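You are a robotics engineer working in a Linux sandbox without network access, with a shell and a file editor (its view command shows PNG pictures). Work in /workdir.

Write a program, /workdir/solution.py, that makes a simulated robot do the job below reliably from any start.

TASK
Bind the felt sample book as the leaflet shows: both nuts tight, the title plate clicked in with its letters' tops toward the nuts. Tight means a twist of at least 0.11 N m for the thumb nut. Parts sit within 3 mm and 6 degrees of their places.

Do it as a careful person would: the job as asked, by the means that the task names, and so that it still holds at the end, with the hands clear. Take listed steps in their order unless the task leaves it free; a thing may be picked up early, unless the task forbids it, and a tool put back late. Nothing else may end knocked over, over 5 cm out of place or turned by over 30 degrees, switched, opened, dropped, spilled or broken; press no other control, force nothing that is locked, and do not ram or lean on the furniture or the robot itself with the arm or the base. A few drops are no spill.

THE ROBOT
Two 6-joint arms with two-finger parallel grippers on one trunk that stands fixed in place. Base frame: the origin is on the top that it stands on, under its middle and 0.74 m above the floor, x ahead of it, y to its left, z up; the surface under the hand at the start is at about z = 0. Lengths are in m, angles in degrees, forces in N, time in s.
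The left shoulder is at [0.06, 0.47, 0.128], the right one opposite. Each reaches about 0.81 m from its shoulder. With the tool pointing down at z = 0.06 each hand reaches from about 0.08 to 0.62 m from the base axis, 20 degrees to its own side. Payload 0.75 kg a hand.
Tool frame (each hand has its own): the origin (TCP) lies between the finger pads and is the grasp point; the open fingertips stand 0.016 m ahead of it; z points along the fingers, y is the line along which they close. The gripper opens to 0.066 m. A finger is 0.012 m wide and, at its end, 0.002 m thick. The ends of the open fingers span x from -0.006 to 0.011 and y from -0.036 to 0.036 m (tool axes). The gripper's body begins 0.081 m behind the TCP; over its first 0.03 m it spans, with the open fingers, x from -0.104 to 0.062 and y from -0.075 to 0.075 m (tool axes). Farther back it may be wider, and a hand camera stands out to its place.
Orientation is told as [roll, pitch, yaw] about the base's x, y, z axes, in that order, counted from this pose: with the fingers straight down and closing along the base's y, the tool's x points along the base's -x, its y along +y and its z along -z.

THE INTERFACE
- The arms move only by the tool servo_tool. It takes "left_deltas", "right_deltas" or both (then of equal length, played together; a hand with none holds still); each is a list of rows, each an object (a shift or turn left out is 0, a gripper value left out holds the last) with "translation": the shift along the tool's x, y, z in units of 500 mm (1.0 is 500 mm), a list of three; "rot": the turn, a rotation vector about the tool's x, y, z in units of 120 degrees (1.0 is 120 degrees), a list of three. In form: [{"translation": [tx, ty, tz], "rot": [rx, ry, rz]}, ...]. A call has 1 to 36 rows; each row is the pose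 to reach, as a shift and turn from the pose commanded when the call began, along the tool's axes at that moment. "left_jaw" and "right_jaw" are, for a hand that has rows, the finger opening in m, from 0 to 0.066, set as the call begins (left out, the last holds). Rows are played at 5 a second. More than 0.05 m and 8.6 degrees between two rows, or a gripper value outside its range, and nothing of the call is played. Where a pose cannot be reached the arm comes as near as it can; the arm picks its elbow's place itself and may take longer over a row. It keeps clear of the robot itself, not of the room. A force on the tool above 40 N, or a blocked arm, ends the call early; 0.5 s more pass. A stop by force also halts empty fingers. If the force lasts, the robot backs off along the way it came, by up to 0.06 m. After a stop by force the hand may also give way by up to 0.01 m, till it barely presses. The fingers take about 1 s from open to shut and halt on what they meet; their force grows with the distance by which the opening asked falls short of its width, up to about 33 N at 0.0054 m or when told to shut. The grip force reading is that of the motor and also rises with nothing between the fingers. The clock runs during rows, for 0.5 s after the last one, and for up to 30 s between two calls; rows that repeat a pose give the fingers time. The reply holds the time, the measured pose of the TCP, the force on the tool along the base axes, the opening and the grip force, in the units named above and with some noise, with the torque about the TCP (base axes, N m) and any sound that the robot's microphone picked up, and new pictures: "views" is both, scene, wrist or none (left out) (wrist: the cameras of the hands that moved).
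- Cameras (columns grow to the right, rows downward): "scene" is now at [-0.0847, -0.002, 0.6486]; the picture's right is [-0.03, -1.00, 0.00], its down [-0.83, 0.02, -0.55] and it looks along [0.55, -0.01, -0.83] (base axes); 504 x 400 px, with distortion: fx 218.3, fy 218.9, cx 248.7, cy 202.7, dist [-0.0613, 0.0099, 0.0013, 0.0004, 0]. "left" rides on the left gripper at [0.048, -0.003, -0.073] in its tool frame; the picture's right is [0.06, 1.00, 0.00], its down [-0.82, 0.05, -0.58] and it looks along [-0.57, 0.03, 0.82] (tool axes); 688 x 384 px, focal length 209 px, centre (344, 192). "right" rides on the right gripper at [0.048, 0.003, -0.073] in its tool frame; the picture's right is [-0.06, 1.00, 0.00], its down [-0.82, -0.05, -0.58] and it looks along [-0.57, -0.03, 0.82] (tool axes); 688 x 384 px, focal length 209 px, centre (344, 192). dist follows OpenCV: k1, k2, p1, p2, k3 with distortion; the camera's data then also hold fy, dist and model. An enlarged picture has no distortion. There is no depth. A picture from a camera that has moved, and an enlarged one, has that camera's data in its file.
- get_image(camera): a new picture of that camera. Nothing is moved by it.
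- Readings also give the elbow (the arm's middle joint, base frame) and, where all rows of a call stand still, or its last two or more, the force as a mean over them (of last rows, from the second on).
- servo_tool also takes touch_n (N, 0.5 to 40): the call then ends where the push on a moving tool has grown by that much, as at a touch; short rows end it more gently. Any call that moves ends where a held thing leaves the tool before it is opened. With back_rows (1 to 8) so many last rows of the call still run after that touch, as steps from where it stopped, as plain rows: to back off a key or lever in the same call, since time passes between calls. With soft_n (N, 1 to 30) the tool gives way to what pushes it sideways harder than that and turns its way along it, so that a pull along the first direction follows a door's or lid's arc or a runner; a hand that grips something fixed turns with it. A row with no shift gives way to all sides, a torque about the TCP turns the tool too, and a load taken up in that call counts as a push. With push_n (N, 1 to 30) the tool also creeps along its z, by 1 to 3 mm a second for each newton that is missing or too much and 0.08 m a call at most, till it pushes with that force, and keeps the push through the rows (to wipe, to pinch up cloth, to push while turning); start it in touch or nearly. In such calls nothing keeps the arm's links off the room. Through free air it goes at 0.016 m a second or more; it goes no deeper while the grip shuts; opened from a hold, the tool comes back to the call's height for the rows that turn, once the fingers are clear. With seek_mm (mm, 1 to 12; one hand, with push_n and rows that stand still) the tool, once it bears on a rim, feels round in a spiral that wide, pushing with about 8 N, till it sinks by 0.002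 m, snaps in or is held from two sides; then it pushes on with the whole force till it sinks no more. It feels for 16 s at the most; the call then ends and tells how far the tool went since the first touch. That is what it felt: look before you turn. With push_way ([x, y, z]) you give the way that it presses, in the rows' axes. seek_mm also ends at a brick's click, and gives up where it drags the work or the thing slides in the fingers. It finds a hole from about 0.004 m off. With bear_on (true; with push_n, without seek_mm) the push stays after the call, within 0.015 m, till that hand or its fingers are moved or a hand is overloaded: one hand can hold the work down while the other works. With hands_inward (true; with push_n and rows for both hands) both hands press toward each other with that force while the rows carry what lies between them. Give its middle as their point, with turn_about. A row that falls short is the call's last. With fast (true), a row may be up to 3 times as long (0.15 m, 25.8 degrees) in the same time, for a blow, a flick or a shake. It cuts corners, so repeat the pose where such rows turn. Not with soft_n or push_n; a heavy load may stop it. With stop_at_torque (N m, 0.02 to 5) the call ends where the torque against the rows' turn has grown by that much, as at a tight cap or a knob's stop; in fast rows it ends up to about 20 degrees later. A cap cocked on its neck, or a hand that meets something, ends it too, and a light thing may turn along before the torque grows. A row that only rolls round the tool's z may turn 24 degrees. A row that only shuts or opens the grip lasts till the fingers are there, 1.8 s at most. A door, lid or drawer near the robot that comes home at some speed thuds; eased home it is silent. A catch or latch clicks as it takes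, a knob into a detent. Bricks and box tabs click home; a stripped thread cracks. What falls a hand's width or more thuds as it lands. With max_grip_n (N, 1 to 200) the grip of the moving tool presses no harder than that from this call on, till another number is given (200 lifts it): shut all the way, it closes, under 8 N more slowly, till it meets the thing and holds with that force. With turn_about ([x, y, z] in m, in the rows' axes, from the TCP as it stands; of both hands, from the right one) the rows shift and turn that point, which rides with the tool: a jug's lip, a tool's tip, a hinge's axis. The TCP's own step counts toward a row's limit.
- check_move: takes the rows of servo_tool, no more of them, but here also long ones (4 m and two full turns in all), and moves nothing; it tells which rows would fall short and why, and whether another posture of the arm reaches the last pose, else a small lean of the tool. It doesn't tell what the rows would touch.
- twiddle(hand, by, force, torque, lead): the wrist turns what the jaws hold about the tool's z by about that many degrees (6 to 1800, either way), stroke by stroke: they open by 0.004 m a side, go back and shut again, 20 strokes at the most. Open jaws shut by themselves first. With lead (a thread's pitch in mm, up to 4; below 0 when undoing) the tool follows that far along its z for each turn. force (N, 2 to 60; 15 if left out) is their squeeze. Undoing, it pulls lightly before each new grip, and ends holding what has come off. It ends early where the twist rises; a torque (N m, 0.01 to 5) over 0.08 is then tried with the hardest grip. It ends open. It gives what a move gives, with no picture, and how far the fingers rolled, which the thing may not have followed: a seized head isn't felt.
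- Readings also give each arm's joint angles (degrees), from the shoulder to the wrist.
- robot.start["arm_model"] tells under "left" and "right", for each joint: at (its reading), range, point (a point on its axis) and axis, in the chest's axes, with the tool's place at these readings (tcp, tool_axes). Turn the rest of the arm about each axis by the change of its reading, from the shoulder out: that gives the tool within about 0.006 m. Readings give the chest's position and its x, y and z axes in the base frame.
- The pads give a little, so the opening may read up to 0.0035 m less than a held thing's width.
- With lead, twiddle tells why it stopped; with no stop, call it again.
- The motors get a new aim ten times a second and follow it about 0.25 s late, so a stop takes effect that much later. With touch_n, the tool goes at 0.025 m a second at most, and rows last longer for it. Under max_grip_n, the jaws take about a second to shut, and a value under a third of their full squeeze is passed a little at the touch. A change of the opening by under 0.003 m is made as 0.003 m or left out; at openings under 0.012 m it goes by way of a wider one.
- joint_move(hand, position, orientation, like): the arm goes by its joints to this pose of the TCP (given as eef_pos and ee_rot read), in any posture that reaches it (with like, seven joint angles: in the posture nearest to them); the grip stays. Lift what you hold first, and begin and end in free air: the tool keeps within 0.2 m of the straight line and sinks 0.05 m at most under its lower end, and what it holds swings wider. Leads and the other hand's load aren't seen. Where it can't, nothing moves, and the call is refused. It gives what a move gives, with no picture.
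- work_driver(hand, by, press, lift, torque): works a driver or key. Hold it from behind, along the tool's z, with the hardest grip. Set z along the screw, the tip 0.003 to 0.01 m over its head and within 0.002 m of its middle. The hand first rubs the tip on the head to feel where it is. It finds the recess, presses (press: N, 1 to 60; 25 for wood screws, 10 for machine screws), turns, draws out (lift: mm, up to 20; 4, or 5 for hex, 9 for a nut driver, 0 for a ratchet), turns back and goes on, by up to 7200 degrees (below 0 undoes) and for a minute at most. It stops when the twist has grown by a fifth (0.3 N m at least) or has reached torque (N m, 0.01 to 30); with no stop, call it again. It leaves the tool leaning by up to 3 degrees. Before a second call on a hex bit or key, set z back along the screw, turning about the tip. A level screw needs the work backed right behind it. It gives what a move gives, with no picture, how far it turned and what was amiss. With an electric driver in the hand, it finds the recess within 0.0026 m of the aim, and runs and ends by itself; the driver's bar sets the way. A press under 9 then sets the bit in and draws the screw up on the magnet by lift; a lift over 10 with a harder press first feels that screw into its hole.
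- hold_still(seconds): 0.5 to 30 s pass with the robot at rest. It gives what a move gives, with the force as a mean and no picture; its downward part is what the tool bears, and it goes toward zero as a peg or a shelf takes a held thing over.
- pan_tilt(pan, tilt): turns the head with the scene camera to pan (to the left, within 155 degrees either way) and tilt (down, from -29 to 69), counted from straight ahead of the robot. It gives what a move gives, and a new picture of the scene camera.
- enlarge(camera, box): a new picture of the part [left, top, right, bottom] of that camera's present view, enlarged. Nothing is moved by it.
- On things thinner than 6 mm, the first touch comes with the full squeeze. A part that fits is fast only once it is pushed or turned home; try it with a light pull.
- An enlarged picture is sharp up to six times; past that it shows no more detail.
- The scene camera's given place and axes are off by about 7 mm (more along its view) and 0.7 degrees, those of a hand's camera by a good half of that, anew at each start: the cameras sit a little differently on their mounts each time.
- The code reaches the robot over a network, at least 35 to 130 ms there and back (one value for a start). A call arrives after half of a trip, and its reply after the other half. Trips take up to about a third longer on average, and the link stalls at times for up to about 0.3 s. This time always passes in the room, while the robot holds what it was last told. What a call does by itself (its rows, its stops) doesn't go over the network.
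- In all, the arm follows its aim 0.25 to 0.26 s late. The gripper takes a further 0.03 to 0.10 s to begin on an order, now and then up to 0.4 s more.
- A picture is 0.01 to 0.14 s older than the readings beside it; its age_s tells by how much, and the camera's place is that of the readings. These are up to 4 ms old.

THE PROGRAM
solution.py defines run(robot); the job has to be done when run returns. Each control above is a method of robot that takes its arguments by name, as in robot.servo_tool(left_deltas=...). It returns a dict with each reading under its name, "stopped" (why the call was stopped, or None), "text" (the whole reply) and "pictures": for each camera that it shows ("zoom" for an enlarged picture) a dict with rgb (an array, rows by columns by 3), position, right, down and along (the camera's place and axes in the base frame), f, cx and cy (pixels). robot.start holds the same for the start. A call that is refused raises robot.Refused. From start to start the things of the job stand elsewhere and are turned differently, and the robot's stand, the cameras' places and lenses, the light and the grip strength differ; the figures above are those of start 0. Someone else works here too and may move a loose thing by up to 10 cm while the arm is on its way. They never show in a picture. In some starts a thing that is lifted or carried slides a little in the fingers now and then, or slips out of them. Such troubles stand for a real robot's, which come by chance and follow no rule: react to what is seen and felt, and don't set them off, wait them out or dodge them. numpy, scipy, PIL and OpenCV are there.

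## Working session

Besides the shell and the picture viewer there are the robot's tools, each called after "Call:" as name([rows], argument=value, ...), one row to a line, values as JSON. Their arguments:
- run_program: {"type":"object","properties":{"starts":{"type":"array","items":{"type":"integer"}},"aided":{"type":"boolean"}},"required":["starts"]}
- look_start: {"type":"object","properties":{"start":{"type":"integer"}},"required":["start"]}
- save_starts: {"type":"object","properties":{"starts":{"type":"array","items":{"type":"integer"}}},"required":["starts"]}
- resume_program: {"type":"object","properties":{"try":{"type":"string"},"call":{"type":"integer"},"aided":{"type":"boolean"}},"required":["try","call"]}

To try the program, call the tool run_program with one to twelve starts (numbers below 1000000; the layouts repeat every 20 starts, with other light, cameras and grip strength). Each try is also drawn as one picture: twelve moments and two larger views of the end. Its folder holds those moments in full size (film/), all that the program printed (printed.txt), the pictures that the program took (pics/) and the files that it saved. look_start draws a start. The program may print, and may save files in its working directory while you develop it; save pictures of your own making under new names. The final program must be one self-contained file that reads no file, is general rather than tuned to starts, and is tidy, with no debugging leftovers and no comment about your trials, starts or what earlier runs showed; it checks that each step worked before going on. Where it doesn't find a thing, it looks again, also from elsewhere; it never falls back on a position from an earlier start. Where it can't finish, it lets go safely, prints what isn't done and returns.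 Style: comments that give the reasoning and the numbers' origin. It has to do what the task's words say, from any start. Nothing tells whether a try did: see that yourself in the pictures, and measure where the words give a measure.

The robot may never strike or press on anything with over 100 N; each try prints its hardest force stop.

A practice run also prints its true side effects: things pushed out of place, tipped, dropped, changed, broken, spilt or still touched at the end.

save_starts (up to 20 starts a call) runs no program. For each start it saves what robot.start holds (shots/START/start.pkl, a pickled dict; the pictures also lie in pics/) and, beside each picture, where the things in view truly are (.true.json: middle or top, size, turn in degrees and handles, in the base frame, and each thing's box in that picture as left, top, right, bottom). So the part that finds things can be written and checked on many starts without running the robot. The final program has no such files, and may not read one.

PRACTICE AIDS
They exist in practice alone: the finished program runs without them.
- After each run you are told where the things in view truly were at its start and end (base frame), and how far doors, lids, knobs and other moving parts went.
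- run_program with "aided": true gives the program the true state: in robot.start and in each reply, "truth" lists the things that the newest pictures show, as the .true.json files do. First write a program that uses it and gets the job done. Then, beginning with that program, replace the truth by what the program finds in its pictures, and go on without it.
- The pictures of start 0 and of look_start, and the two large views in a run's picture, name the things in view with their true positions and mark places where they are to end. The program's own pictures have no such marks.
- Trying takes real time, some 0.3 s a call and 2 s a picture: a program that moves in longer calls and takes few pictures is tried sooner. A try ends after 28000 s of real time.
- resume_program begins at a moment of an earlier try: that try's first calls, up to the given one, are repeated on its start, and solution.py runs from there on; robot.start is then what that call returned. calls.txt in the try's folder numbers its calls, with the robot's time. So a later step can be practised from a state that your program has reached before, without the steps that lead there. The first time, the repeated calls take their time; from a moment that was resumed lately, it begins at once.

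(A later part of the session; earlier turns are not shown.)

```bash
cd /workdir; sed -n 1,290p src/d_job.py
```

```text
# ---------------------------------------------------------------- the job

WIDE_OPEN = 0.066
CRUISE = 0.075  # the posts' tips stand 0.054 m high
PAD = np.array([2.5, 0, 0]) * MM  # the middle of a finger's end lies a little off the wrist's axis
IN_GRIP = spread_of([2.5, 0.7, 1.2], [1.5, 3.5, 1])  # tool axes: flat pads leave sliding and pivoting
END_RADIUS = 6.5 * MM  # from the middle of a finger's end to its corners, with some room
SPINS = [turn(UP * angle * DEG) for angle in sorted(range(-180, 180, 20), key=abs)]
PITCH, LEAD_IN = 0.9 * MM, 4.5 * MM  # as seen; a nut sinks this far onto a post before it bites
STROKE = 135 * DEG  # either way; after three quarters of a turn the pads centre the nut the other way too
TIGHT = 0.17  # N m beyond the wrist's friction: the 0.11 asked, and three times the reading's noise
TIPS_BOX = [258, 108, 430, 204]  # the part of a hand camera's picture that holds the finger ends


def find_board(view):
    """Slide and turn the pattern of the coloured parts over the table until the hues agree."""
    pixel = 4 * MM
    table = from_above(np.array([0.35, 0, 0.024]), pixel, 400)
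    pixels = view.project(table.on_level(all_pixels(table), 0.024))
    hues = sample(view.tones(1), pixels)[..., 1:]
    hues = (hues - np.median(hues[view.holds(pixels)], axis=0)) * view.holds(pixels)[..., None]
    model = from_above(np.array([0, 0, 0.024]), pixel, 220)
    pattern = np.nan_to_num(tones(render(model, Kit(np.eye(4)).things(), all_pixels(model))[0]))[..., 1:]
    pattern = (pattern - pattern.mean((0, 1))).astype(np.float32)
    found = []
    for yaw in np.arange(-90, 90, 1.5):
        turned = cv2.warpAffine(pattern, cv2.getRotationMatrix2D(tuple(model.centre), yaw, 1), tuple(model.size))
        _, score, _, corner = cv2.minMaxLoc(cv2.matchTemplate(hues.astype(np.float32), turned, cv2.TM_CCORR))
        found.append((score / np.sum(pattern ** 2), yaw, corner))
    score, yaw, corner = max(found)
    return level_pose(table.on_level(corner + model.centre, 0.024) * [1, 1, 0], yaw * DEG), score


def pointing(across, lean):
    """Tool axes for fingers that close along `across`, leaning so that the camera's side goes down."""
    return np.column_stack([np.cross(across, -UP), across, -UP]) @ turn([0, -lean, 0])


def raised(T, height):
    return pose(T[:3, :3], T[:3, 3] + height * UP)


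def gape(part):
    return min(WIDE_OPEN, part.width + 0.014)


class Binder:
    def __init__(self, robot):
        self.robot = robot
        self.arms = [Arm(robot, "left"), Arm(robot, "right")]
        self.kit = self.working = None

    def park(self, arm, **options):
        """Over the bare table beside the trunk, out of the other arm's way and the head's view."""
        rest = pose(pointing(np.array([arm.sign, 0.0, 0]), 0), (0.14, arm.sign * 0.28, 0.15))
        now = arm.tool()
        arm.move(raised(now, max(0, CRUISE - now[2, 3])), rest, pace=35 * MM, **options)
        self.working = None

    def find_fingers(self, arm):
        """The camera sits differently at each start: find where the finger ends are in its view."""
        view = View(self.robot.enlarge(camera=arm.side, box=TIPS_BOX)["pictures"]["zoom"], arm.eye)
        fingers = Thing("fingers", finger_solids(arm.opening), np.eye(4), spread_of(3, 0.25))
        behind = Thing("table", [box((-300, 300), (-300, 300), (100, 110), TABLE, edges=False)], np.eye(4))
        edges, _ = fit(view, [fingers, behind], [fingers], [(5, 14), (2, 4), (1, 4), (1, 3)])
        arm.eye = inverse(fingers.T) @ arm.eye
        return edges.met.mean()

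    def surroundings(self, arm):
        return self.kit.things() + [Thing("fingers", finger_solids(arm.opening), arm.tool(), rides=CAMERA)]

    def look(self, arm, around=None):
        """Take a picture with a hand's camera and correct the arm and the things by it.

        The view's `found` lists the things whose edges are where they are now believed to be.
        """
        picture = arm.picture(around)
        slopes, before = arm.camera_doubt()
        view, things, held = View(picture, arm.camera()), self.surroundings(arm), arm.held
        if held:
            held.T, held.spread = arm.tool() @ arm.grip, turned_spread(IN_GRIP, arm.tool()[:3, :3])
        free = [t for t in things if t.spread is not None and view.holds(view.project(t.corners())).any()]
        marks = [self.kit.board] + [t for t in free if t is not held]
        # The landmarks lie about 0.15 m from the camera.
        blur = view.f * np.sqrt(np.linalg.eigvalsh(before[:3, :3] / 0.15 ** 2 + before[3:, 3:])[-1])
        if coarse_levels(blur):
            fit(view, things, [], coarse_levels(blur), before, marks)
        for thing in free:
            if coarse_levels(view.blur(thing)):
                fit(view, things, [thing], coarse_levels(view.blur(thing)))
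        edges, after = fit(view, things, free, [(1, 4), (1, 2)], before, marks)
        arm.learn(slopes, before, view.T, after[:6, :6])
        if held:
            arm.grip = inverse(arm.tool()) @ arm.camera() @ inverse(view.T) @ held.T
        self.note(arm, view, things, edges, blur)
        view.things, view.found = things, []
        for k, thing in enumerate(free, 1):
            met = edges.met[edges.index == things.index(thing)]
            if met.sum() >= max(12, 0.55 * len(met)):
                view.found.append(thing)
                thing.spread = at_least(after[6 * k:6 * k + 6, 6 * k:6 * k + 6], RESTING)
        return view

    def can_be(self, arm, tool, part=None):
        """Whether the arm reaches this pose, with the hand clear of everything but the part it is after."""
        if not arm.reaches(tool):
            return False
        hand = Thing("hand", hand_solids(part.width, gape(part)) if part else hand_solids(0, WIDE_OPEN), tool)
        return all(clearance(hand, thing) > 0 for thing in self.kit.things() if thing is not part)

    def hover(self, spot, height, back=0.0, swing=0.0):
        """Bring the nearer hand's camera to face a spot from above, or slantwise from `back` before it."""
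        arm = min(self.arms, key=lambda arm: np.linalg.norm(spot - arm.points[0]))
        across = turn(UP * swing) @ unit(np.cross(UP, spot - arm.points[0]))
        for lean in range(0, 50, 10):
            rot = pointing(across, lean * DEG)
            tool = pose(rot, spot - height * rot[:, 2] - back * np.cross(across, UP))
            if self.can_be(arm, tool):
                self.travel(arm, tool, jaw=WIDE_OPEN)
                return arm
        return None

    def travel(self, arm, goal, **options):
        """Up, across above the posts, and down to the goal, with the other arm parked."""
        if self.working not in (None, arm):
            self.park(self.working)
        self.working, now = arm, arm.tool()
        arm.move(*[raised(T, CRUISE - T[2, 3]) for T in (now, goal) if T[2, 3] < CRUISE], goal, **options)

    def find(self, part):
        """Look for a lost part: where it was last known, then over the whole board, nearest first."""
        spots = apply(self.kit.board.T, [(x * MM, y * MM, RAIL_TOP) for x in (-110, 0, 110) for y in range(-300, 301, 100)])
        near = np.r_[part.last[:2], RAIL_TOP]
        for spot in [near, *sorted(spots, key=lambda spot: np.linalg.norm(spot - near))]:
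            arm = self.hover(spot, 0.12)
            if arm:
                for place, _, score in likely_places(self.look(arm), self.surroundings(arm), part, spot, self.kit.within):
                    print("  candidate", place / MM, score)
                    if self.recognise(part, place):
                        return
        raise Setback(f"the {part.name} is nowhere to be seen")

    def recognise(self, part, place):
        """Look closely at a likely place, and from the side too, until one way of lying is left."""
        ways, around = [], place + 2 * (part.shape() - part.middle)
        for back, swing in ((0, 0), (0.13, 0), (0.13, 50), (0.13, -50)):
            arm = self.hover(place, 0.06, back, swing * DEG)
            if arm is None:
                continue
            view, others = self.look(arm, around), self.surroundings(arm)
            if not ways:
                for place, yaw, _ in likely_places(view, others, part, place, self.kit.within)[:1]:
                    ways = ways_to_lie(view, others, part, place, yaw)
            ways = weigh(view, others, part, ways)
            print("  ways", [(int(w), int(np.arccos(T[2, 2]) / DEG)) for w, T, _ in ways[:8]], ways and ways[0][1][:3, 3] / MM)
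            if all(T[:3, 2] @ ways[0][1][:3, 2] > np.cos(15 * DEG) for _, T, _ in ways):
                break
        if ways and ways[0][0] > 12:
            _, part.T, part.spread = ways[0]
        return part.T is not None

    def prepare(self):
        board, score = find_board(View(self.robot.start["pictures"]["scene"],
                                       camera_pose(self.robot.start["pictures"]["scene"])))
        print("board", board[:3, 3], turn_vector(board[:3, :3]) / DEG, score)
        self.kit = Kit(board)
        for arm in self.arms:
            self.park(arm, jaw=0.045)
            arm.resync()
            print("fingers", self.find_fingers(arm), arm.eye[:3, 3] / MM)
        for arm in self.arms:
            for y, z in ((200, 170), (110, 110)):
                arm.move(board @ pose(pointing(np.array([arm.sign, 0.0, 0]), 0), np.array([-30, arm.sign * y, z]) * MM))
                self.look(arm)
            self.park(arm)

    # ------------------------------------------------------------ taking and leaving

    def by_nearness(self, T):
        return sorted(self.arms, key=lambda arm: np.linalg.norm(T[:3, 3] - arm.points[0]))

    def flat_grips(self, part):
        """Arms and tool poses (the part's axes) that close on a flat part's long edges, handiest first.

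        The wrist leans toward its own shoulder, which lengthens the reach. A part on rails
        is gripped past its underside, one on a bare surface with the finger ends down on that.
        """
        for bite in (part.bite, min(part.bite, -0.2 * MM)):
            for along in (0, 14, -14):
                for lean in (12, 20, 28, 36, -12) if bite == part.bite else (0, 12, 24, 36, -12):
                    for arm in self.by_nearness(part.T):
                        for side in (arm.sign, -arm.sign):
                            rot = pointing(np.array([side, 0.0, 0]), lean * DEG)
                            depth = bite - END_RADIUS * abs(np.sin(lean * DEG))
                            yield arm, pose(rot, part.middle + [0, along * MM, -depth] - rot @ PAD)

    def nut_grips(self, nut, leans):
        """Arms and tool poses (the nut's axes) that close on its head, square to its axis."""
        middle, axis = apply(nut.T, nut.middle), nut.T[:3, 2]
        for lean in leans:
            for arm in self.by_nearness(nut.T):
                if abs(axis[2]) > np.cos(10 * DEG):
                    acrosses = [spin @ unit(np.cross(UP, middle - arm.points[0])) for spin in SPINS]
                else:
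                    acrosses = [side * unit(np.cross(UP, axis)) for side in (1, -1)]
                for across in acrosses:
                    rot = pointing(across, lean * DEG)
                    yield arm, inverse(nut.T) @ pose(rot, middle + rot @ (3.5 * MM * UP - PAD))

    def choose(self, part, grips, goals):
        """The first grip that suits both where the part lies and one of its goals, with that goal."""
        for arm, grip in grips:
            if self.can_be(arm, part.T @ grip, part):
                for goal in goals(arm, grip):
                    if self.can_be(arm, goal @ grip, part):
                        return arm, grip, goal
        return None

    def pick(self, arm, part, grip):
        self.travel(arm, raised(part.T @ grip, 0.015 + part.rise), jaw=gape(part))
        part.spread = at_least(part.spread, spread_of([1, 1, 0.15], [0.1, 0.1, 1]))
        if part not in self.look(arm).found:
            raise Setback("it is not where it was")
        tool = part.T @ grip
        arm.move(raised(tool, 0.008), pace=8 * MM)
        arm.settle(tool, np.eye(4), leeway_of([1.2, 1.2, 0.7], [1.5, 1, 1]))
        hand = Thing("hand", hand_solids(part.width, gape(part)), tool)
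        if part in self.kit.pages and clearance(hand, self.kit.board) < 1 * MM:
            arm.nudge(raised(tool, -2 * MM), np.eye(4), leeway_of([1.2, 1.2, 0.7], 1.5), touching=True)
        arm.hold(1, jaw=0)
        print("  shut", arm.opening, inverse(part.T) @ arm.tool()[:, 3] / MM)
        if not -4 * MM < arm.opening - part.width < 1.5 * MM:  # the pads give by up to 3.5 mm
            raise Setback("the fingers missed it")
        arm.held, arm.grip, arm.taken_from, part.rides = part, inverse(arm.tool()) @ part.T, arm.tool(), CAMERA

    def release(self, arm, rise=0.04):
        """Open by 3.5 mm a side, which clears the neighbours, and draw straight up."""
        part, arm.held = arm.held, None
        part.T, part.rides = arm.tool() @ arm.grip, None
        arm.hold(2, jaw=part.width + 0.007)
        arm.move(raised(arm.tool(), rise), pace=12 * MM)

    def put_down(self, arm, tool):
        self.travel(arm, raised(tool, 0.01))
        arm.move(raised(tool, 0.004), pace=4 * MM)
        arm.settle(raised(tool, 0.001), np.eye(4), leeway_of([3, 3, 1], 2), touching=True)
        self.release(arm)

    def look_at_held(self, arm):
        """Find the held part and the book in one picture, so that the camera's own error drops out."""
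        part = arm.held
        part.T = arm.tool() @ arm.grip
        self.kit.disturb()
        was = self.kit.back.T, arm.grip
        found = part in self.look(arm, part.corners() if part in self.kit.pages else None).found
        print("   back moved", gap(self.kit.back.T, was[0]) / leeway_of(1, 1), "grip", gap(arm.grip, was[1]) / leeway_of(1, 1))
        if not found:
            raise Setback("it is not in the fingers as it should be")

    def offset(self, arm, place):
        """How far the held part is from a place in the back cover's axes."""
        return gap(arm.tool() @ arm.grip, self.kit.back.T @ place)

    def engage(self, arm, entry, beside, aligned, under):
        """Lower the held part at an entry (back cover's axes), until it is seen `under` that height above it.

        It first waits `beside` the entry, where it does not hide it from the camera.
        """
        def over(height, aside=0):
            return self.kit.back.T @ pose(at=height * UP + aside) @ entry

        def show(what):
            print("  ", what, self.offset(arm, entry) / leeway_of(1, 1), arm.reply[f"{arm.side}_force"])

        self.travel(arm, over(0.015, beside) @ inverse(arm.grip))
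        for _ in range(6):
            arm.move(over(0.007, beside) @ inverse(arm.grip), pace=8 * MM)
            self.look_at_held(arm)
            show("beside")
            arm.move(over(0.004) @ inverse(arm.grip), pace=8 * MM)
            arm.settle(over(0.0025), arm.grip, aligned, tries=25)
            show("aligned")
            arm.nudge(over(under - 0.003), arm.grip, aligned * [0.9, 0.9, 1.7, 2.5, 2, 0.9], touching=True)
            show("engaged")
            if self.offset(arm, entry)[2] < under:
                self.look_at_held(arm)
                show("seen")
                if self.offset(arm, entry)[2] < under:
```

```bash
cd /workdir; sed -n 290,560p src/d_job.py
```

```text
                if self.offset(arm, entry)[2] < under:
                    return
            arm.move(raised(arm.tool(), 0.008), touching=True)
        raise Setback("it does not go on")

    def check_seat(self, arm, part):
        self.kit.bind(part)
        view = self.look(arm, self.kit.back.corners())
        share = presence(view, view.things, part)
        print("  lies", part in view.found, f"{share:.2f}", gap(part.T, self.kit.back.T @ part.seat) / leeway_of(1, 1))
        if share < 0.6:
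            raise Setback("it does not lie in its seat")

    # ------------------------------------------------------------ the pages

    def add_page(self, page):
        if np.all(np.abs(gap(page.T, self.kit.back.T @ page.seat)) < leeway_of(2, 3)):  # it fell into place
            return self.check_seat(self.working, page)
        tips = pose(at=POST_TOP * UP)
        plan = self.choose(page, self.flat_grips(page), lambda arm, grip: [raised(self.kit.back.T @ tips, 0.002)])
        if plan is None:
            raise Setback("no grip reaches it")
        arm, grip, _ = plan
        self.pick(arm, page, grip)
        self.engage(arm, tips, np.array([-0.014, 0, 0]), leeway_of([0.45, 0.45, 1.2], [0.8, 1.5, 0.35]), -0.002)
        self.slide_down(arm, page, tips)
        self.release(arm)
        self.check_seat(arm, page)

    def slide_down(self, arm, page, tips):
        """The posts widen 10 mm below their tips, and a page that is off centre catches there.

        It is let go 2.5 mm above its seat, where the fingers are clear of the felt under it.
        """
        def below(depth):
            return raised(self.kit.back.T @ tips, -depth)

        def show(what):
            print("  ", what, self.offset(arm, tips) / leeway_of(1, 1), arm.reply[f"{arm.side}_force"])

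        last = POST_TOP - page.seat[2, 3] - (0 if page is self.kit.cover else 0.0025)
        straight = leeway_of([0.4, 0.4, 2], [2, 3, 0.3])
        for _ in range(6):
            arm.settle(below(0.006), arm.grip, leeway_of([0.6, 0.6, 2.5], [1.2, 2, 0.45]), tries=8, touching=True)
            show("centred")
            arm.nudge(below(min(0.015, last + 0.001)), arm.grip, straight, touching=True)
            show("ledge")
            if self.offset(arm, tips)[2] < -0.0113:
                break
            arm.nudge(below(0.006), arm.grip, straight, touching=True)
            self.look_at_held(arm)
        else:
            raise Setback("it catches on the posts")
        if self.offset(arm, tips)[2] > 0.001 - last:
            arm.move(below(last) @ inverse(arm.grip), pace=4 * MM, touching=True)
        show("down")

    # ------------------------------------------------------------ the nuts

    def spun(self, arm, tool):
        """The same tool pose at every heading, first with the wrist toward its shoulder."""
        handy = unit(np.cross(UP, tool[:3, 3] - arm.points[0]))
        facing = turn(UP * (np.arctan2(*handy[1::-1]) - np.arctan2(*tool[1::-1, 1])))
        return [spin @ facing for spin in SPINS]

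    def turn_up(self, nut):
        """Turn a tipped nut upward as far as the hand may lean, and set it down in the open.

        That is 75 degrees at best: an upturned nut then falls on its side, and from there upright.
        """
        leans, plans = (0, 20, -20, 40, -35), []
        for arm, grip in self.nut_grips(nut, leans):
            if self.can_be(arm, nut.T @ grip, nut):
                for lean in leans:
                    rot = pointing(np.array([1.0, 0, 0]), lean * DEG) @ grip[:3, :3].T
                    plans.append((round(np.arccos(np.clip(rot[2, 2], -1, 1)) / (10 * DEG)), len(plans), arm, grip, rot))
        for *_, arm, grip, rot in sorted(plans):
            spot = apply(self.kit.board.T, [-0.02, arm.sign * 0.175, BOARD_TOP - (nut.shape() @ rot[2]).min()])
            for spin in self.spun(arm, pose(rot, spot) @ grip):
                tool = pose(spin @ rot, spot) @ grip
                if self.can_be(arm, tool, nut):
                    self.pick(arm, nut, grip)
                    self.put_down(arm, tool @ inverse(grip) @ inverse(arm.grip))
                    nut.lose()
                    return self.find(nut)
        raise Setback("no grip reaches it")

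    def add_nut(self, nut):
        for _ in range(4):
            if nut.T[2, 2] < np.cos(15 * DEG):
                self.turn_up(nut)
        if nut.T[2, 2] < np.cos(15 * DEG):
            raise Setback("it does not stand upright")
        taken = [np.sign(other.seat[1, 3]) for other in self.kit.nuts if other.rides is self.kit.back]
        tip = min((np.array([x * MM, y * MM, POST_TOP]) for x, y, _ in HOLES if np.sign(y) not in taken),
                  key=lambda tip: np.linalg.norm(apply(self.kit.back.T, tip) - nut.T[:3, 3]))

        def goals(arm, grip):
            at = apply(self.kit.back.T, tip)
            return [pose(spin, at) for spin in self.spun(arm, pose(at=at) @ grip)]

        plan = self.choose(nut, self.nut_grips(nut, (0, 15, 28, 40)), goals)
        if plan is None:
            raise Setback("no grip reaches it")
        arm, grip, goal = plan
        self.pick(arm, nut, grip)
        entry = inverse(self.kit.back.T) @ goal
        aside = -0.012 * unit(np.cross(UP, (entry @ grip)[:3, 1]))
        self.engage(arm, entry, aside, leeway_of([0.4, 0.4, 1.2], [1, 1, 30]), -0.002)
        self.release(arm, rise=0.02)
        nut.seat = raised(entry, -LEAD_IN)
        self.check_seat(arm, nut)
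        self.checkpoint("nut on")
        self.tighten(nut)

    def tighten(self, nut):
        """Run a nut down in strokes of the last joint alone, so that the hand stays over the post."""
        def around(arm, roll):
            # The finger ends stay 2.4 mm above the cover's frame and still cover the seated head.
            post = apply(self.kit.back.T, np.r_[nut.seat[:2, 3], POST_TOP - 0.0055])
            q = arm.solve(pose(pointing(unit(np.cross(UP, post - arm.points[0])), 0), post), arm.easy)
            if q is None:
                raise Setback("no hand can stand upright over it")
            return np.r_[q[:5], roll]

        def look():
            self.kit.disturb()
            view = self.look(arm)
            if nut not in view.found and presence(view, view.things, nut) < 0.6:
                raise Setback("it is not on its post")
            nut.seat[2, 3] = (inverse(self.kit.back.T) @ nut.T)[2, 3]

        arm, friction = self.by_nearness(nut.T)[0], []
        self.travel(arm, raised(arm.tool(around(arm, STROKE)), 0.022), jaw=0.03)
        look()
        arm.move(arm.tool(around(arm, STROKE)), pace=8 * MM)
        for _ in range(20):
            # Rolling shakes the other joints out of their friction, so the command is mended after it.
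            goal = around(arm, STROKE)
            miss = gap(arm.tool(goal), arm.tool())[:3]
            aim = np.r_[(arm.aim + (0.7 if friction else 0) * (goal - arm.q))[:5], STROKE]
            if not friction or np.linalg.norm(miss) > 2 * MM:
                arm.play([aim])
                for _ in range(6):
                    arm.roll(-40 * DEG)
                    friction.append(arm.twist())
                print("   dry", miss / MM, np.mean(friction))
            else:
                arm.play([aim], jaw=0)
                if arm.opening < nut.width - 4 * MM:
                    raise Setback("the fingers missed it")
                twists, step = [0.0], 8 * DEG
                while arm.aim[5] > -STROKE and min(twists[-2:]) < TIGHT:
                    arm.roll(-step)
                    twists.append(arm.twist() - np.mean(friction))
                    step = (8 if max(twists[-3:]) > 0.07 else 33) * DEG
                print(f"   stroke nut {(nut.seat[2, 3] - POST_TOP) / MM:.1f} miss", miss / MM, arm.opening, np.array(twists[1:]))
                arm.hold(1, jaw=0.027)
                nut.seat[2, 3] -= PITCH * (STROKE - arm.q[5]) / (2 * np.pi)
                if min(twists[-2:]) >= TIGHT:
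                    arm.move(raised(arm.tool(), 0.03), pace=8 * MM)
                    return look()
            arm.roll(STROKE - arm.aim[5])
            look()
        raise Setback("it does not get tight")

    # ------------------------------------------------------------ the title plate

    def read_letters(self, plate):
        """Set the plate's x toward its letters' tops, which hold a sixth more ink than their feet (F, T, R)."""
        arm = self.hover(plate.T[:3, 3], 0.05)
        view = arm and self.look(arm, plate.corners())
        if not view or plate not in view.found:
            raise Setback("it is not where it was")
        face = np.array([[(x, y, 5.7) for y in np.arange(-26, 26, 0.25)] for x in np.arange(-8, 8.1, 0.25)]) * MM
        light = sample(view.rgb, view.project(apply(plate.T, face))).mean(-1)
        ink = np.mean(1 - light / light.max(0), axis=1)
        ink = ink[ink >= (ink.max() + ink.min()) / 2]
        print("  ink", ink.mean(), ink[-8:].mean() / ink[:8].mean())
        if ink.mean() < 0.2:  # the letters cover 0.4 of their band
            raise Setback("it lies face down")
        if ink[-8:].mean() < ink[:8].mean():
            plate.T = plate.T @ pose(turn(UP * np.pi))

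    def add_plate(self, plate):
        self.read_letters(plate)
        rim = raised(plate.seat, 0.0021)
        plan = self.choose(plate, self.flat_grips(plate), lambda arm, grip: [self.kit.back.T @ rim])
        if plan is None:
            raise Setback("no grip reaches it")
        arm, grip, _ = plan
        self.pick(arm, plate, grip)
        self.engage(arm, rim, np.array([0, 0, 0.012]), leeway_of([0.45, 0.45, 1.2], [1, 1.5, 0.6]), 0.0015)
        self.release(arm, rise=0.025)
        self.check_seat(arm, plate)
        self.click_in(arm, plate)
        self.check_seat(arm, plate)

    def click_in(self, arm, plate):
        """Press on the plate's middle with the fingers shut, harder and harder until it snaps."""
        rot = plate.T[:3, :3] @ pointing(np.array([arm.sign, 0.0, 0]), 0)
        tool = pose(rot, apply(plate.T, [0, 0, 0.0065]) - rot @ PAD)
        arm.move(raised(tool, 0.02), jaw=0)
        arm.move(raised(tool, 0.004), pace=6 * MM)
        arm.settle(raised(tool, 0.002), np.eye(4), leeway_of([1.2, 1.2, 1], 2))
        arm.nudge(raised(tool, -0.002), np.eye(4), leeway_of([1.2, 1.2, 1], 2), touching=True)
        for force in range(6, 36, 4):
            arm.press(force)
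            print("  press", force, gap(arm.tool(), tool) / leeway_of(1, 1), arm.reply[f"{arm.side}_force"], arm.reply.get("heard"))
            if "snap" in arm.reply.get("heard", ""):
                break
        snapped = "snap" in arm.reply.get("heard", "")
        arm.press(0)
        arm.move(raised(tool, 0.025), pace=8 * MM, touching=True)
        arm.hold(2, jaw=0.045)
        self.kit.disturb()
        if not snapped:
            raise Setback("it does not click")

    # ------------------------------------------------------------ the whole

    def withdraw(self):
        """After a setback: lay down what is still held, open, and rise."""
        arm = self.working
        if arm.held and arm.opening > arm.held.width - 4 * MM:
            self.put_down(arm, arm.taken_from)
        if arm.held:
            arm.held.T, arm.held = arm.tool() @ arm.grip, None
        arm.move(raised(arm.tool(), 0.03), pace=8 * MM)

    def persist(self, step, part, *more):
        for _ in range(5):
            try:
                if part.T is None:
                    self.find(part)
                return step(part, *more)
            except Setback as setback:
                print(f"{part.name}: {setback}")
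                self.withdraw()
                part.lose()
        raise Setback(f"the {part.name} could not be put in place")


def run(robot):
    binder = Binder(robot)
    try:
        binder.prepare()
        kit = binder.kit
        for step, parts in ((binder.add_page, kit.pages), (binder.add_nut, kit.nuts), (binder.add_plate, [kit.plate])):
            for part in parts:
                print("==", part.name)
                binder.persist(step, part)
                binder.checkpoint(part.name)
        print("The book is bound.")
    except Setback as setback:
        print(f"Not finished: {setback}.")
    if binder.working:
        binder.park(binder.working)
```

```bash
cd /workdir; cat tools/tail.py; cat tools/lk.py; cat tools/mont.py; cat /tmp/b1.py
```

```text
# ---- development only
import pickle as _pickle, time as _time, traceback as _tb
np.set_printoptions(suppress=True, precision=2, linewidth=200)
_LOG, _LOOKS = [], []
def _overlay(view, E, S=1.5, gain=1.6):
    im = cv2.resize(np.clip(view.rgb * gain, 0, 255).astype('u1'), None, fx=S, fy=S, interpolation=cv2.INTER_LINEAR)
    for a, n, o, m, p in zip(E.pixels, E.normal, E.offsets, E.miss, E.peak):
        a = a + n * (o - m)
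        pt = lambda q: tuple(np.round(((q + 0.5) * S - 0.5) * 16).astype(int))
        c = (255, 0, 0) if p < 0.7 else (0, 255, 255) if abs(m) < 0.5 else (255, 0, 255)
        cv2.circle(im, pt(a), 14, c, -1, cv2.LINE_AA, 4)
        if p >= 0.7: cv2.line(im, pt(a), pt(a + n * m * 4), c, 1, cv2.LINE_AA, 4)
    return im
def _note(self, arm, view, things, edges, blur):
    n = len(_LOOKS)
    print(f"  look {n} call {len(_LOG)} {arm.side} blur {blur:.1f} met {edges.met.mean():.2f} of {len(edges.met)}",
          *[f"{t.name}:{edges.met[edges.index == i].sum()}/{(edges.index == i).sum()}" for i, t in enumerate(things) if t is arm.held or t is self.kit.back or t in self.kit.nuts])
    cv2.imwrite(f"look{n:03d}.jpg", _overlay(view, edges)[..., ::-1], [cv2.IMWRITE_JPEG_QUALITY, 88])
    _LOOKS.append(dict(call=len(_LOG), side=arm.side, q=arm.q, T=view.T, f=view.f, errors=arm.errors, eye=arm.eye, tool=arm.tool(), opening=arm.opening,
                       nuts=[t.T for t in self.kit.nuts], things={t.name: t.T for t in things}, held=arm.held and arm.held.name))
Binder.note = _note
class _Logged:
    def __init__(s, robot): s._r = robot; s.start = robot.start; s.Refused = robot.Refused
    def __getattr__(s, name):
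        def call(**k):
            r = getattr(s._r, name)(**k)
            _LOG.append((name, k, {a: b for a, b in r.items() if a != "pictures"}))
            if r.get("stopped"): print("  STOPPED", len(_LOG), name, r["stopped"])
            return r
        return call
def _checkpoint(self, name):
    state = dict(self.__dict__); robot = state.pop("robot")
    for a in self.arms: a.robot = None; a.reply = {k: v for k, v in a.reply.items() if k != "pictures"}
    class P(_pickle.Pickler):
        def persistent_id(s, o): return o.__name__ if isinstance(o, type) and o.__name__ in ("Arm", "Kit", "Part", "Nut", "Thing", "Solid", "View") else None
    P(open(f"state{len(_LOG):04d}.pkl", "wb")).dump(state)
    for a in self.arms: a.robot = robot
    print("CHECKPOINT", len(_LOG), name)
Binder.checkpoint = _checkpoint
def _restore(robot, path):
    class U(_pickle.Unpickler):
        def persistent_load(s, n): return globals()[n]
    b = Binder.__new__(Binder); b.__dict__.update(U(open(path, "rb")).load()); b.robot = robot
    for a in b.arms: a.robot = robot
    _LOG.extend([None] * int(path[-8:-4]))
    return b
_MOVES = []
_follow = Arm.follow
def _logged_follow(self, path, touching=False, **o):
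    q0, trim = self.q, self.trim.copy()
    r = _follow(self, path, touching, **o)
    _MOVES.append((self.side, q0, np.array(path), self.q, trim, touching, self.chain(path[-1])[1][2], len(_LOG)))
    return r
Arm.follow = _logged_follow
_run = run
def run(robot):
    t = _time.time()
    try:
        _run(_Logged(robot))
    except Exception:
        print(_tb.format_exc()[-1500:])
    _pickle.dump(dict(log=_LOG, looks=_LOOKS, moves=_MOVES), open("log.pkl", "wb"))
    print("real", round(_time.time() - t), "cpu", round(_time.process_time()))
import sys,pickle,json,glob,os; sys.path[:0]=['.','tools']
import importlib.util
exec(''.join(open(f).read() for f in sorted(glob.glob('/workdir/src/*.py'))))
exec(open('/workdir/tools/tail.py').read().split('def _note')[0])
from PIL import Image
def picture(f):
    j=json.load(open(f[:-4]+'.json')); j['rgb']=np.array(Image.open(f).convert('RGB')); return j
def runlog(run): return pickle.load(open(f'/workdir/runs/{run}/log.pkl','rb'))
def show(ims,cols,scale=1,out='pics/m.png'):
    while len(ims)%cols: ims.append(np.zeros_like(ims[0]))
    a=np.vstack([np.hstack(ims[i:i+cols]) for i in range(0,len(ims),cols)])
    Image.fromarray(cv2.resize(a,None,fx=scale,fy=scale,interpolation=cv2.INTER_AREA)).save(out)
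overlay=_overlay
def views_of(run):
    L=runlog(run); fs=sorted(f for f in glob.glob(f'/workdir/runs/{run}/pics/*.png') if 'scene' not in f)
    fs=fs[len(fs)-len(L['looks']):]
    out=[]
    for f,l in zip(fs,L['looks']):
        v=View(picture(f),l['T']); assert abs(v.f-l['f'])<1e-6,(f,v.f,l['f'])
        kit=Kit(l['things']['board'])
        for t in kit.things(): t.T=l['things'].get(t.name,t.T)
        out.append((v,kit,Thing('fingers',finger_solids(l['opening']),l['things']['fingers']),l))
    return out
def shape(V,name,build,P,spread=None,levels=((2,4),(1,4),(1,4),(1,3))):
    keys=list(P); n=len(V); spread=spread_of(0.5,0.4) if spread is None else spread
    T0=[l['things'][name] for *_,l in V]
    for scale,reach in levels:
        rows=[];offs=[];ws=[];Es=[];so=build(P); ds=[build({**P,k:P[k]+0.01}) for k in keys]; ths=[]
        for vi,(v,kit,fg,l) in enumerate(V):
            things=kit.things()+[fg]; th=[t for t in things if t.name==name][0]; th.solids=so; ths.append(th); T=th.T
            E=Edges(v,things,[things.index(th)],scale,reach); off,peak=E.peaks(np.zeros(len(E.index)))
            J=E.slopes(T[:3,3]); Jp=np.zeros((len(off),len(keys)))
            for j,s2 in enumerate(ds):
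                for i,tag in enumerate(E.tags):
                    m,a,b=map(int,tag[:3]); c=(s2[m].corners-so[m].corners)/0.01
                    Jp[i,j]=J[i,:3]@T[:3,:3]@(c[a]*(1-tag[3])+c[b]*tag[3])
            A=np.zeros((len(off),6*n)); A[:,6*vi:6*vi+6]=J
            rows.append(np.hstack([A,Jp])); offs.append(off); ws.append(np.clip((peak-0.6)/0.2,0,1)); E.offsets,E.peak,E.miss=off,peak,off; Es.append(E)
        J,off,w0=np.vstack(rows),np.concatenate(offs),np.concatenate(ws); d=np.zeros(J.shape[1])
        pr=block_diag(*[np.linalg.inv(spread)]*n,np.eye(len(keys))*4)
        for it in range(8):
            w=w0/(1+((off-J@d)/scale/1.2)**2)/scale**2; H=J.T@(J*w[:,None])+pr
            d=np.linalg.solve(H,J.T@(w*off)+pr@np.r_[np.concatenate([gap(a,t.T) for a,t in zip(T0,ths)]),np.zeros(len(keys))])
        for i,t in enumerate(ths): t.T=nudged(t.T,d[6*i:6*i+6])
        P={k:P[k]+x for k,x in zip(keys,d[6*n:])}
    print(name,{k:round(float(x),2) for k,x in P.items()},np.sqrt(np.diag(np.linalg.inv(H)))[6*n:],'rms',np.median(np.abs(off)))
    return [overlay(v[0],E,S=1) for v,E in zip(V,Es)]
def state(path):
    class U(pickle.Unpickler):
        def persistent_load(s, n): return globals()[n]
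    b = Binder.__new__(Binder); b.__dict__.update(U(open('/workdir/runs/'+path, "rb")).load()); b.robot = None
    return b
def rebuild(run):
    """(view, kit, fingers, look) for each look, with pictures matched by call number."""
    L=runlog(run); fs=sorted(glob.glob(f'/workdir/runs/{run}/pics/*.png'),key=lambda f:int(os.path.basename(f).split('_')[0]))
    fs=[f for f in fs if 'scene' not in f]; fs=fs[len(fs)-len(L['looks']):]
    def get(i):
        l=L['looks'][i]; v=View(picture(fs[i]),l['T']); assert abs(v.f-l['f'])<1e-6
        kit=Kit(l['things']['board'])
        for t in kit.things(): t.T=l['things'].get(t.name)
        for t,T in zip(kit.nuts,l.get('nuts',[l['things'].get('thumb nut'),None])): t.T=T
        for p in kit.pages+[kit.plate]:
            if p.T is not None and p.name!=l['held'] and np.linalg.norm(gap(p.T,kit.back.T@p.seat)[:3])<0.003: p.rides=kit.back
        kit.disturb()
        return v,kit,Thing('fingers',finger_solids(l['opening']),l['things']['fingers'],rides=CAMERA),l
    return get,L
import sys
from PIL import Image, ImageDraw
# usage: mont.py out cols scale gain files...
out,cols,scale,gain=sys.argv[1],int(sys.argv[2]),float(sys.argv[3]),float(sys.argv[4])
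fs=sys.argv[5:]
ims=[Image.open(f).convert('RGB') for f in fs]
w=max(i.width for i in ims);h=max(i.height for i in ims)
w=int(w*scale);h=int(h*scale)
rows=(len(ims)+cols-1)//cols
W=Image.new('RGB',(w*cols,h*rows))
for k,i in enumerate(ims):
    i=i.resize((int(i.width*scale),int(i.height*scale)),Image.LANCZOS).point(lambda v:min(255,int(v*gain)))
    ImageDraw.Draw(i).text((3,3),fs[k].split('/')[-1],fill=(255,255,0))
    W.paste(i,((k%cols)*w,(k//cols)*h))
W.save(out)
exec(open('/workdir/tools/lk.py').read())
def batch(run,show=False):
    st=sorted(glob.glob(f'runs/{run}/state*.pkl'))[0]; b=state(st[5:]); L=runlog(run)
    for arm in b.arms:
        ls=[l for l in L['looks'] if l['side']==arm.side]
        if len(ls)<10: continue
        sd=np.sqrt(np.diag(ERROR_SPREAD))[:21]
        def res(p):
            e=np.r_[p[:21]*sd,np.zeros(6)]; r=[]
            for l in ls:
                tool=arm.tool(l['q'],e); cam=tool@pose(turn(e[MOUNT]),p[21:]*MM)@l['eye']
                seen=l['T']@inverse(cam)@tool
                r.append(gap(seen,tool)/leeway_of(0.5,0.12))
            return np.r_[np.ravel(r),p[:21],p[21:]/3]
        p=np.r_[ls[-1]['errors'][:21]/sd,0,0,0]
        for it in range(4):
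            r=res(p); J=np.column_stack([(res(p+1e-4*e)-r)/1e-4 for e in np.eye(24)]); d=np.zeros(24)
            for k in range(6):
                w=1/(1+((r+J@d)/2)**2) if it else np.ones(len(r)); w[-24:]=1
                H=J.T@(J*w[:,None]); d=-np.linalg.solve(H,J.T@(w*r))
            p=p+d
        r=res(p)[:-24].reshape(-1,6)*leeway_of(0.5,0.12)/leeway_of(1,1)
        print(run,arm.side,len(ls),'eye',ls[0]['eye'][:3,3]/MM,'shift',p[21:],'+-',np.sqrt(np.diag(np.linalg.inv(H)))[21:],'mount',p[18:21]*sd[18:21]/DEG,'rms',r.std(0))
        if show==arm.side:
            for l,x in zip(ls,r): print('   ',l['call'],l['q']/DEG,x,l['errors'][REST][:3]/MM)
batch('033_start10','left')
for run in ('033_start4','033_start1','033_start2'): batch(run)
```

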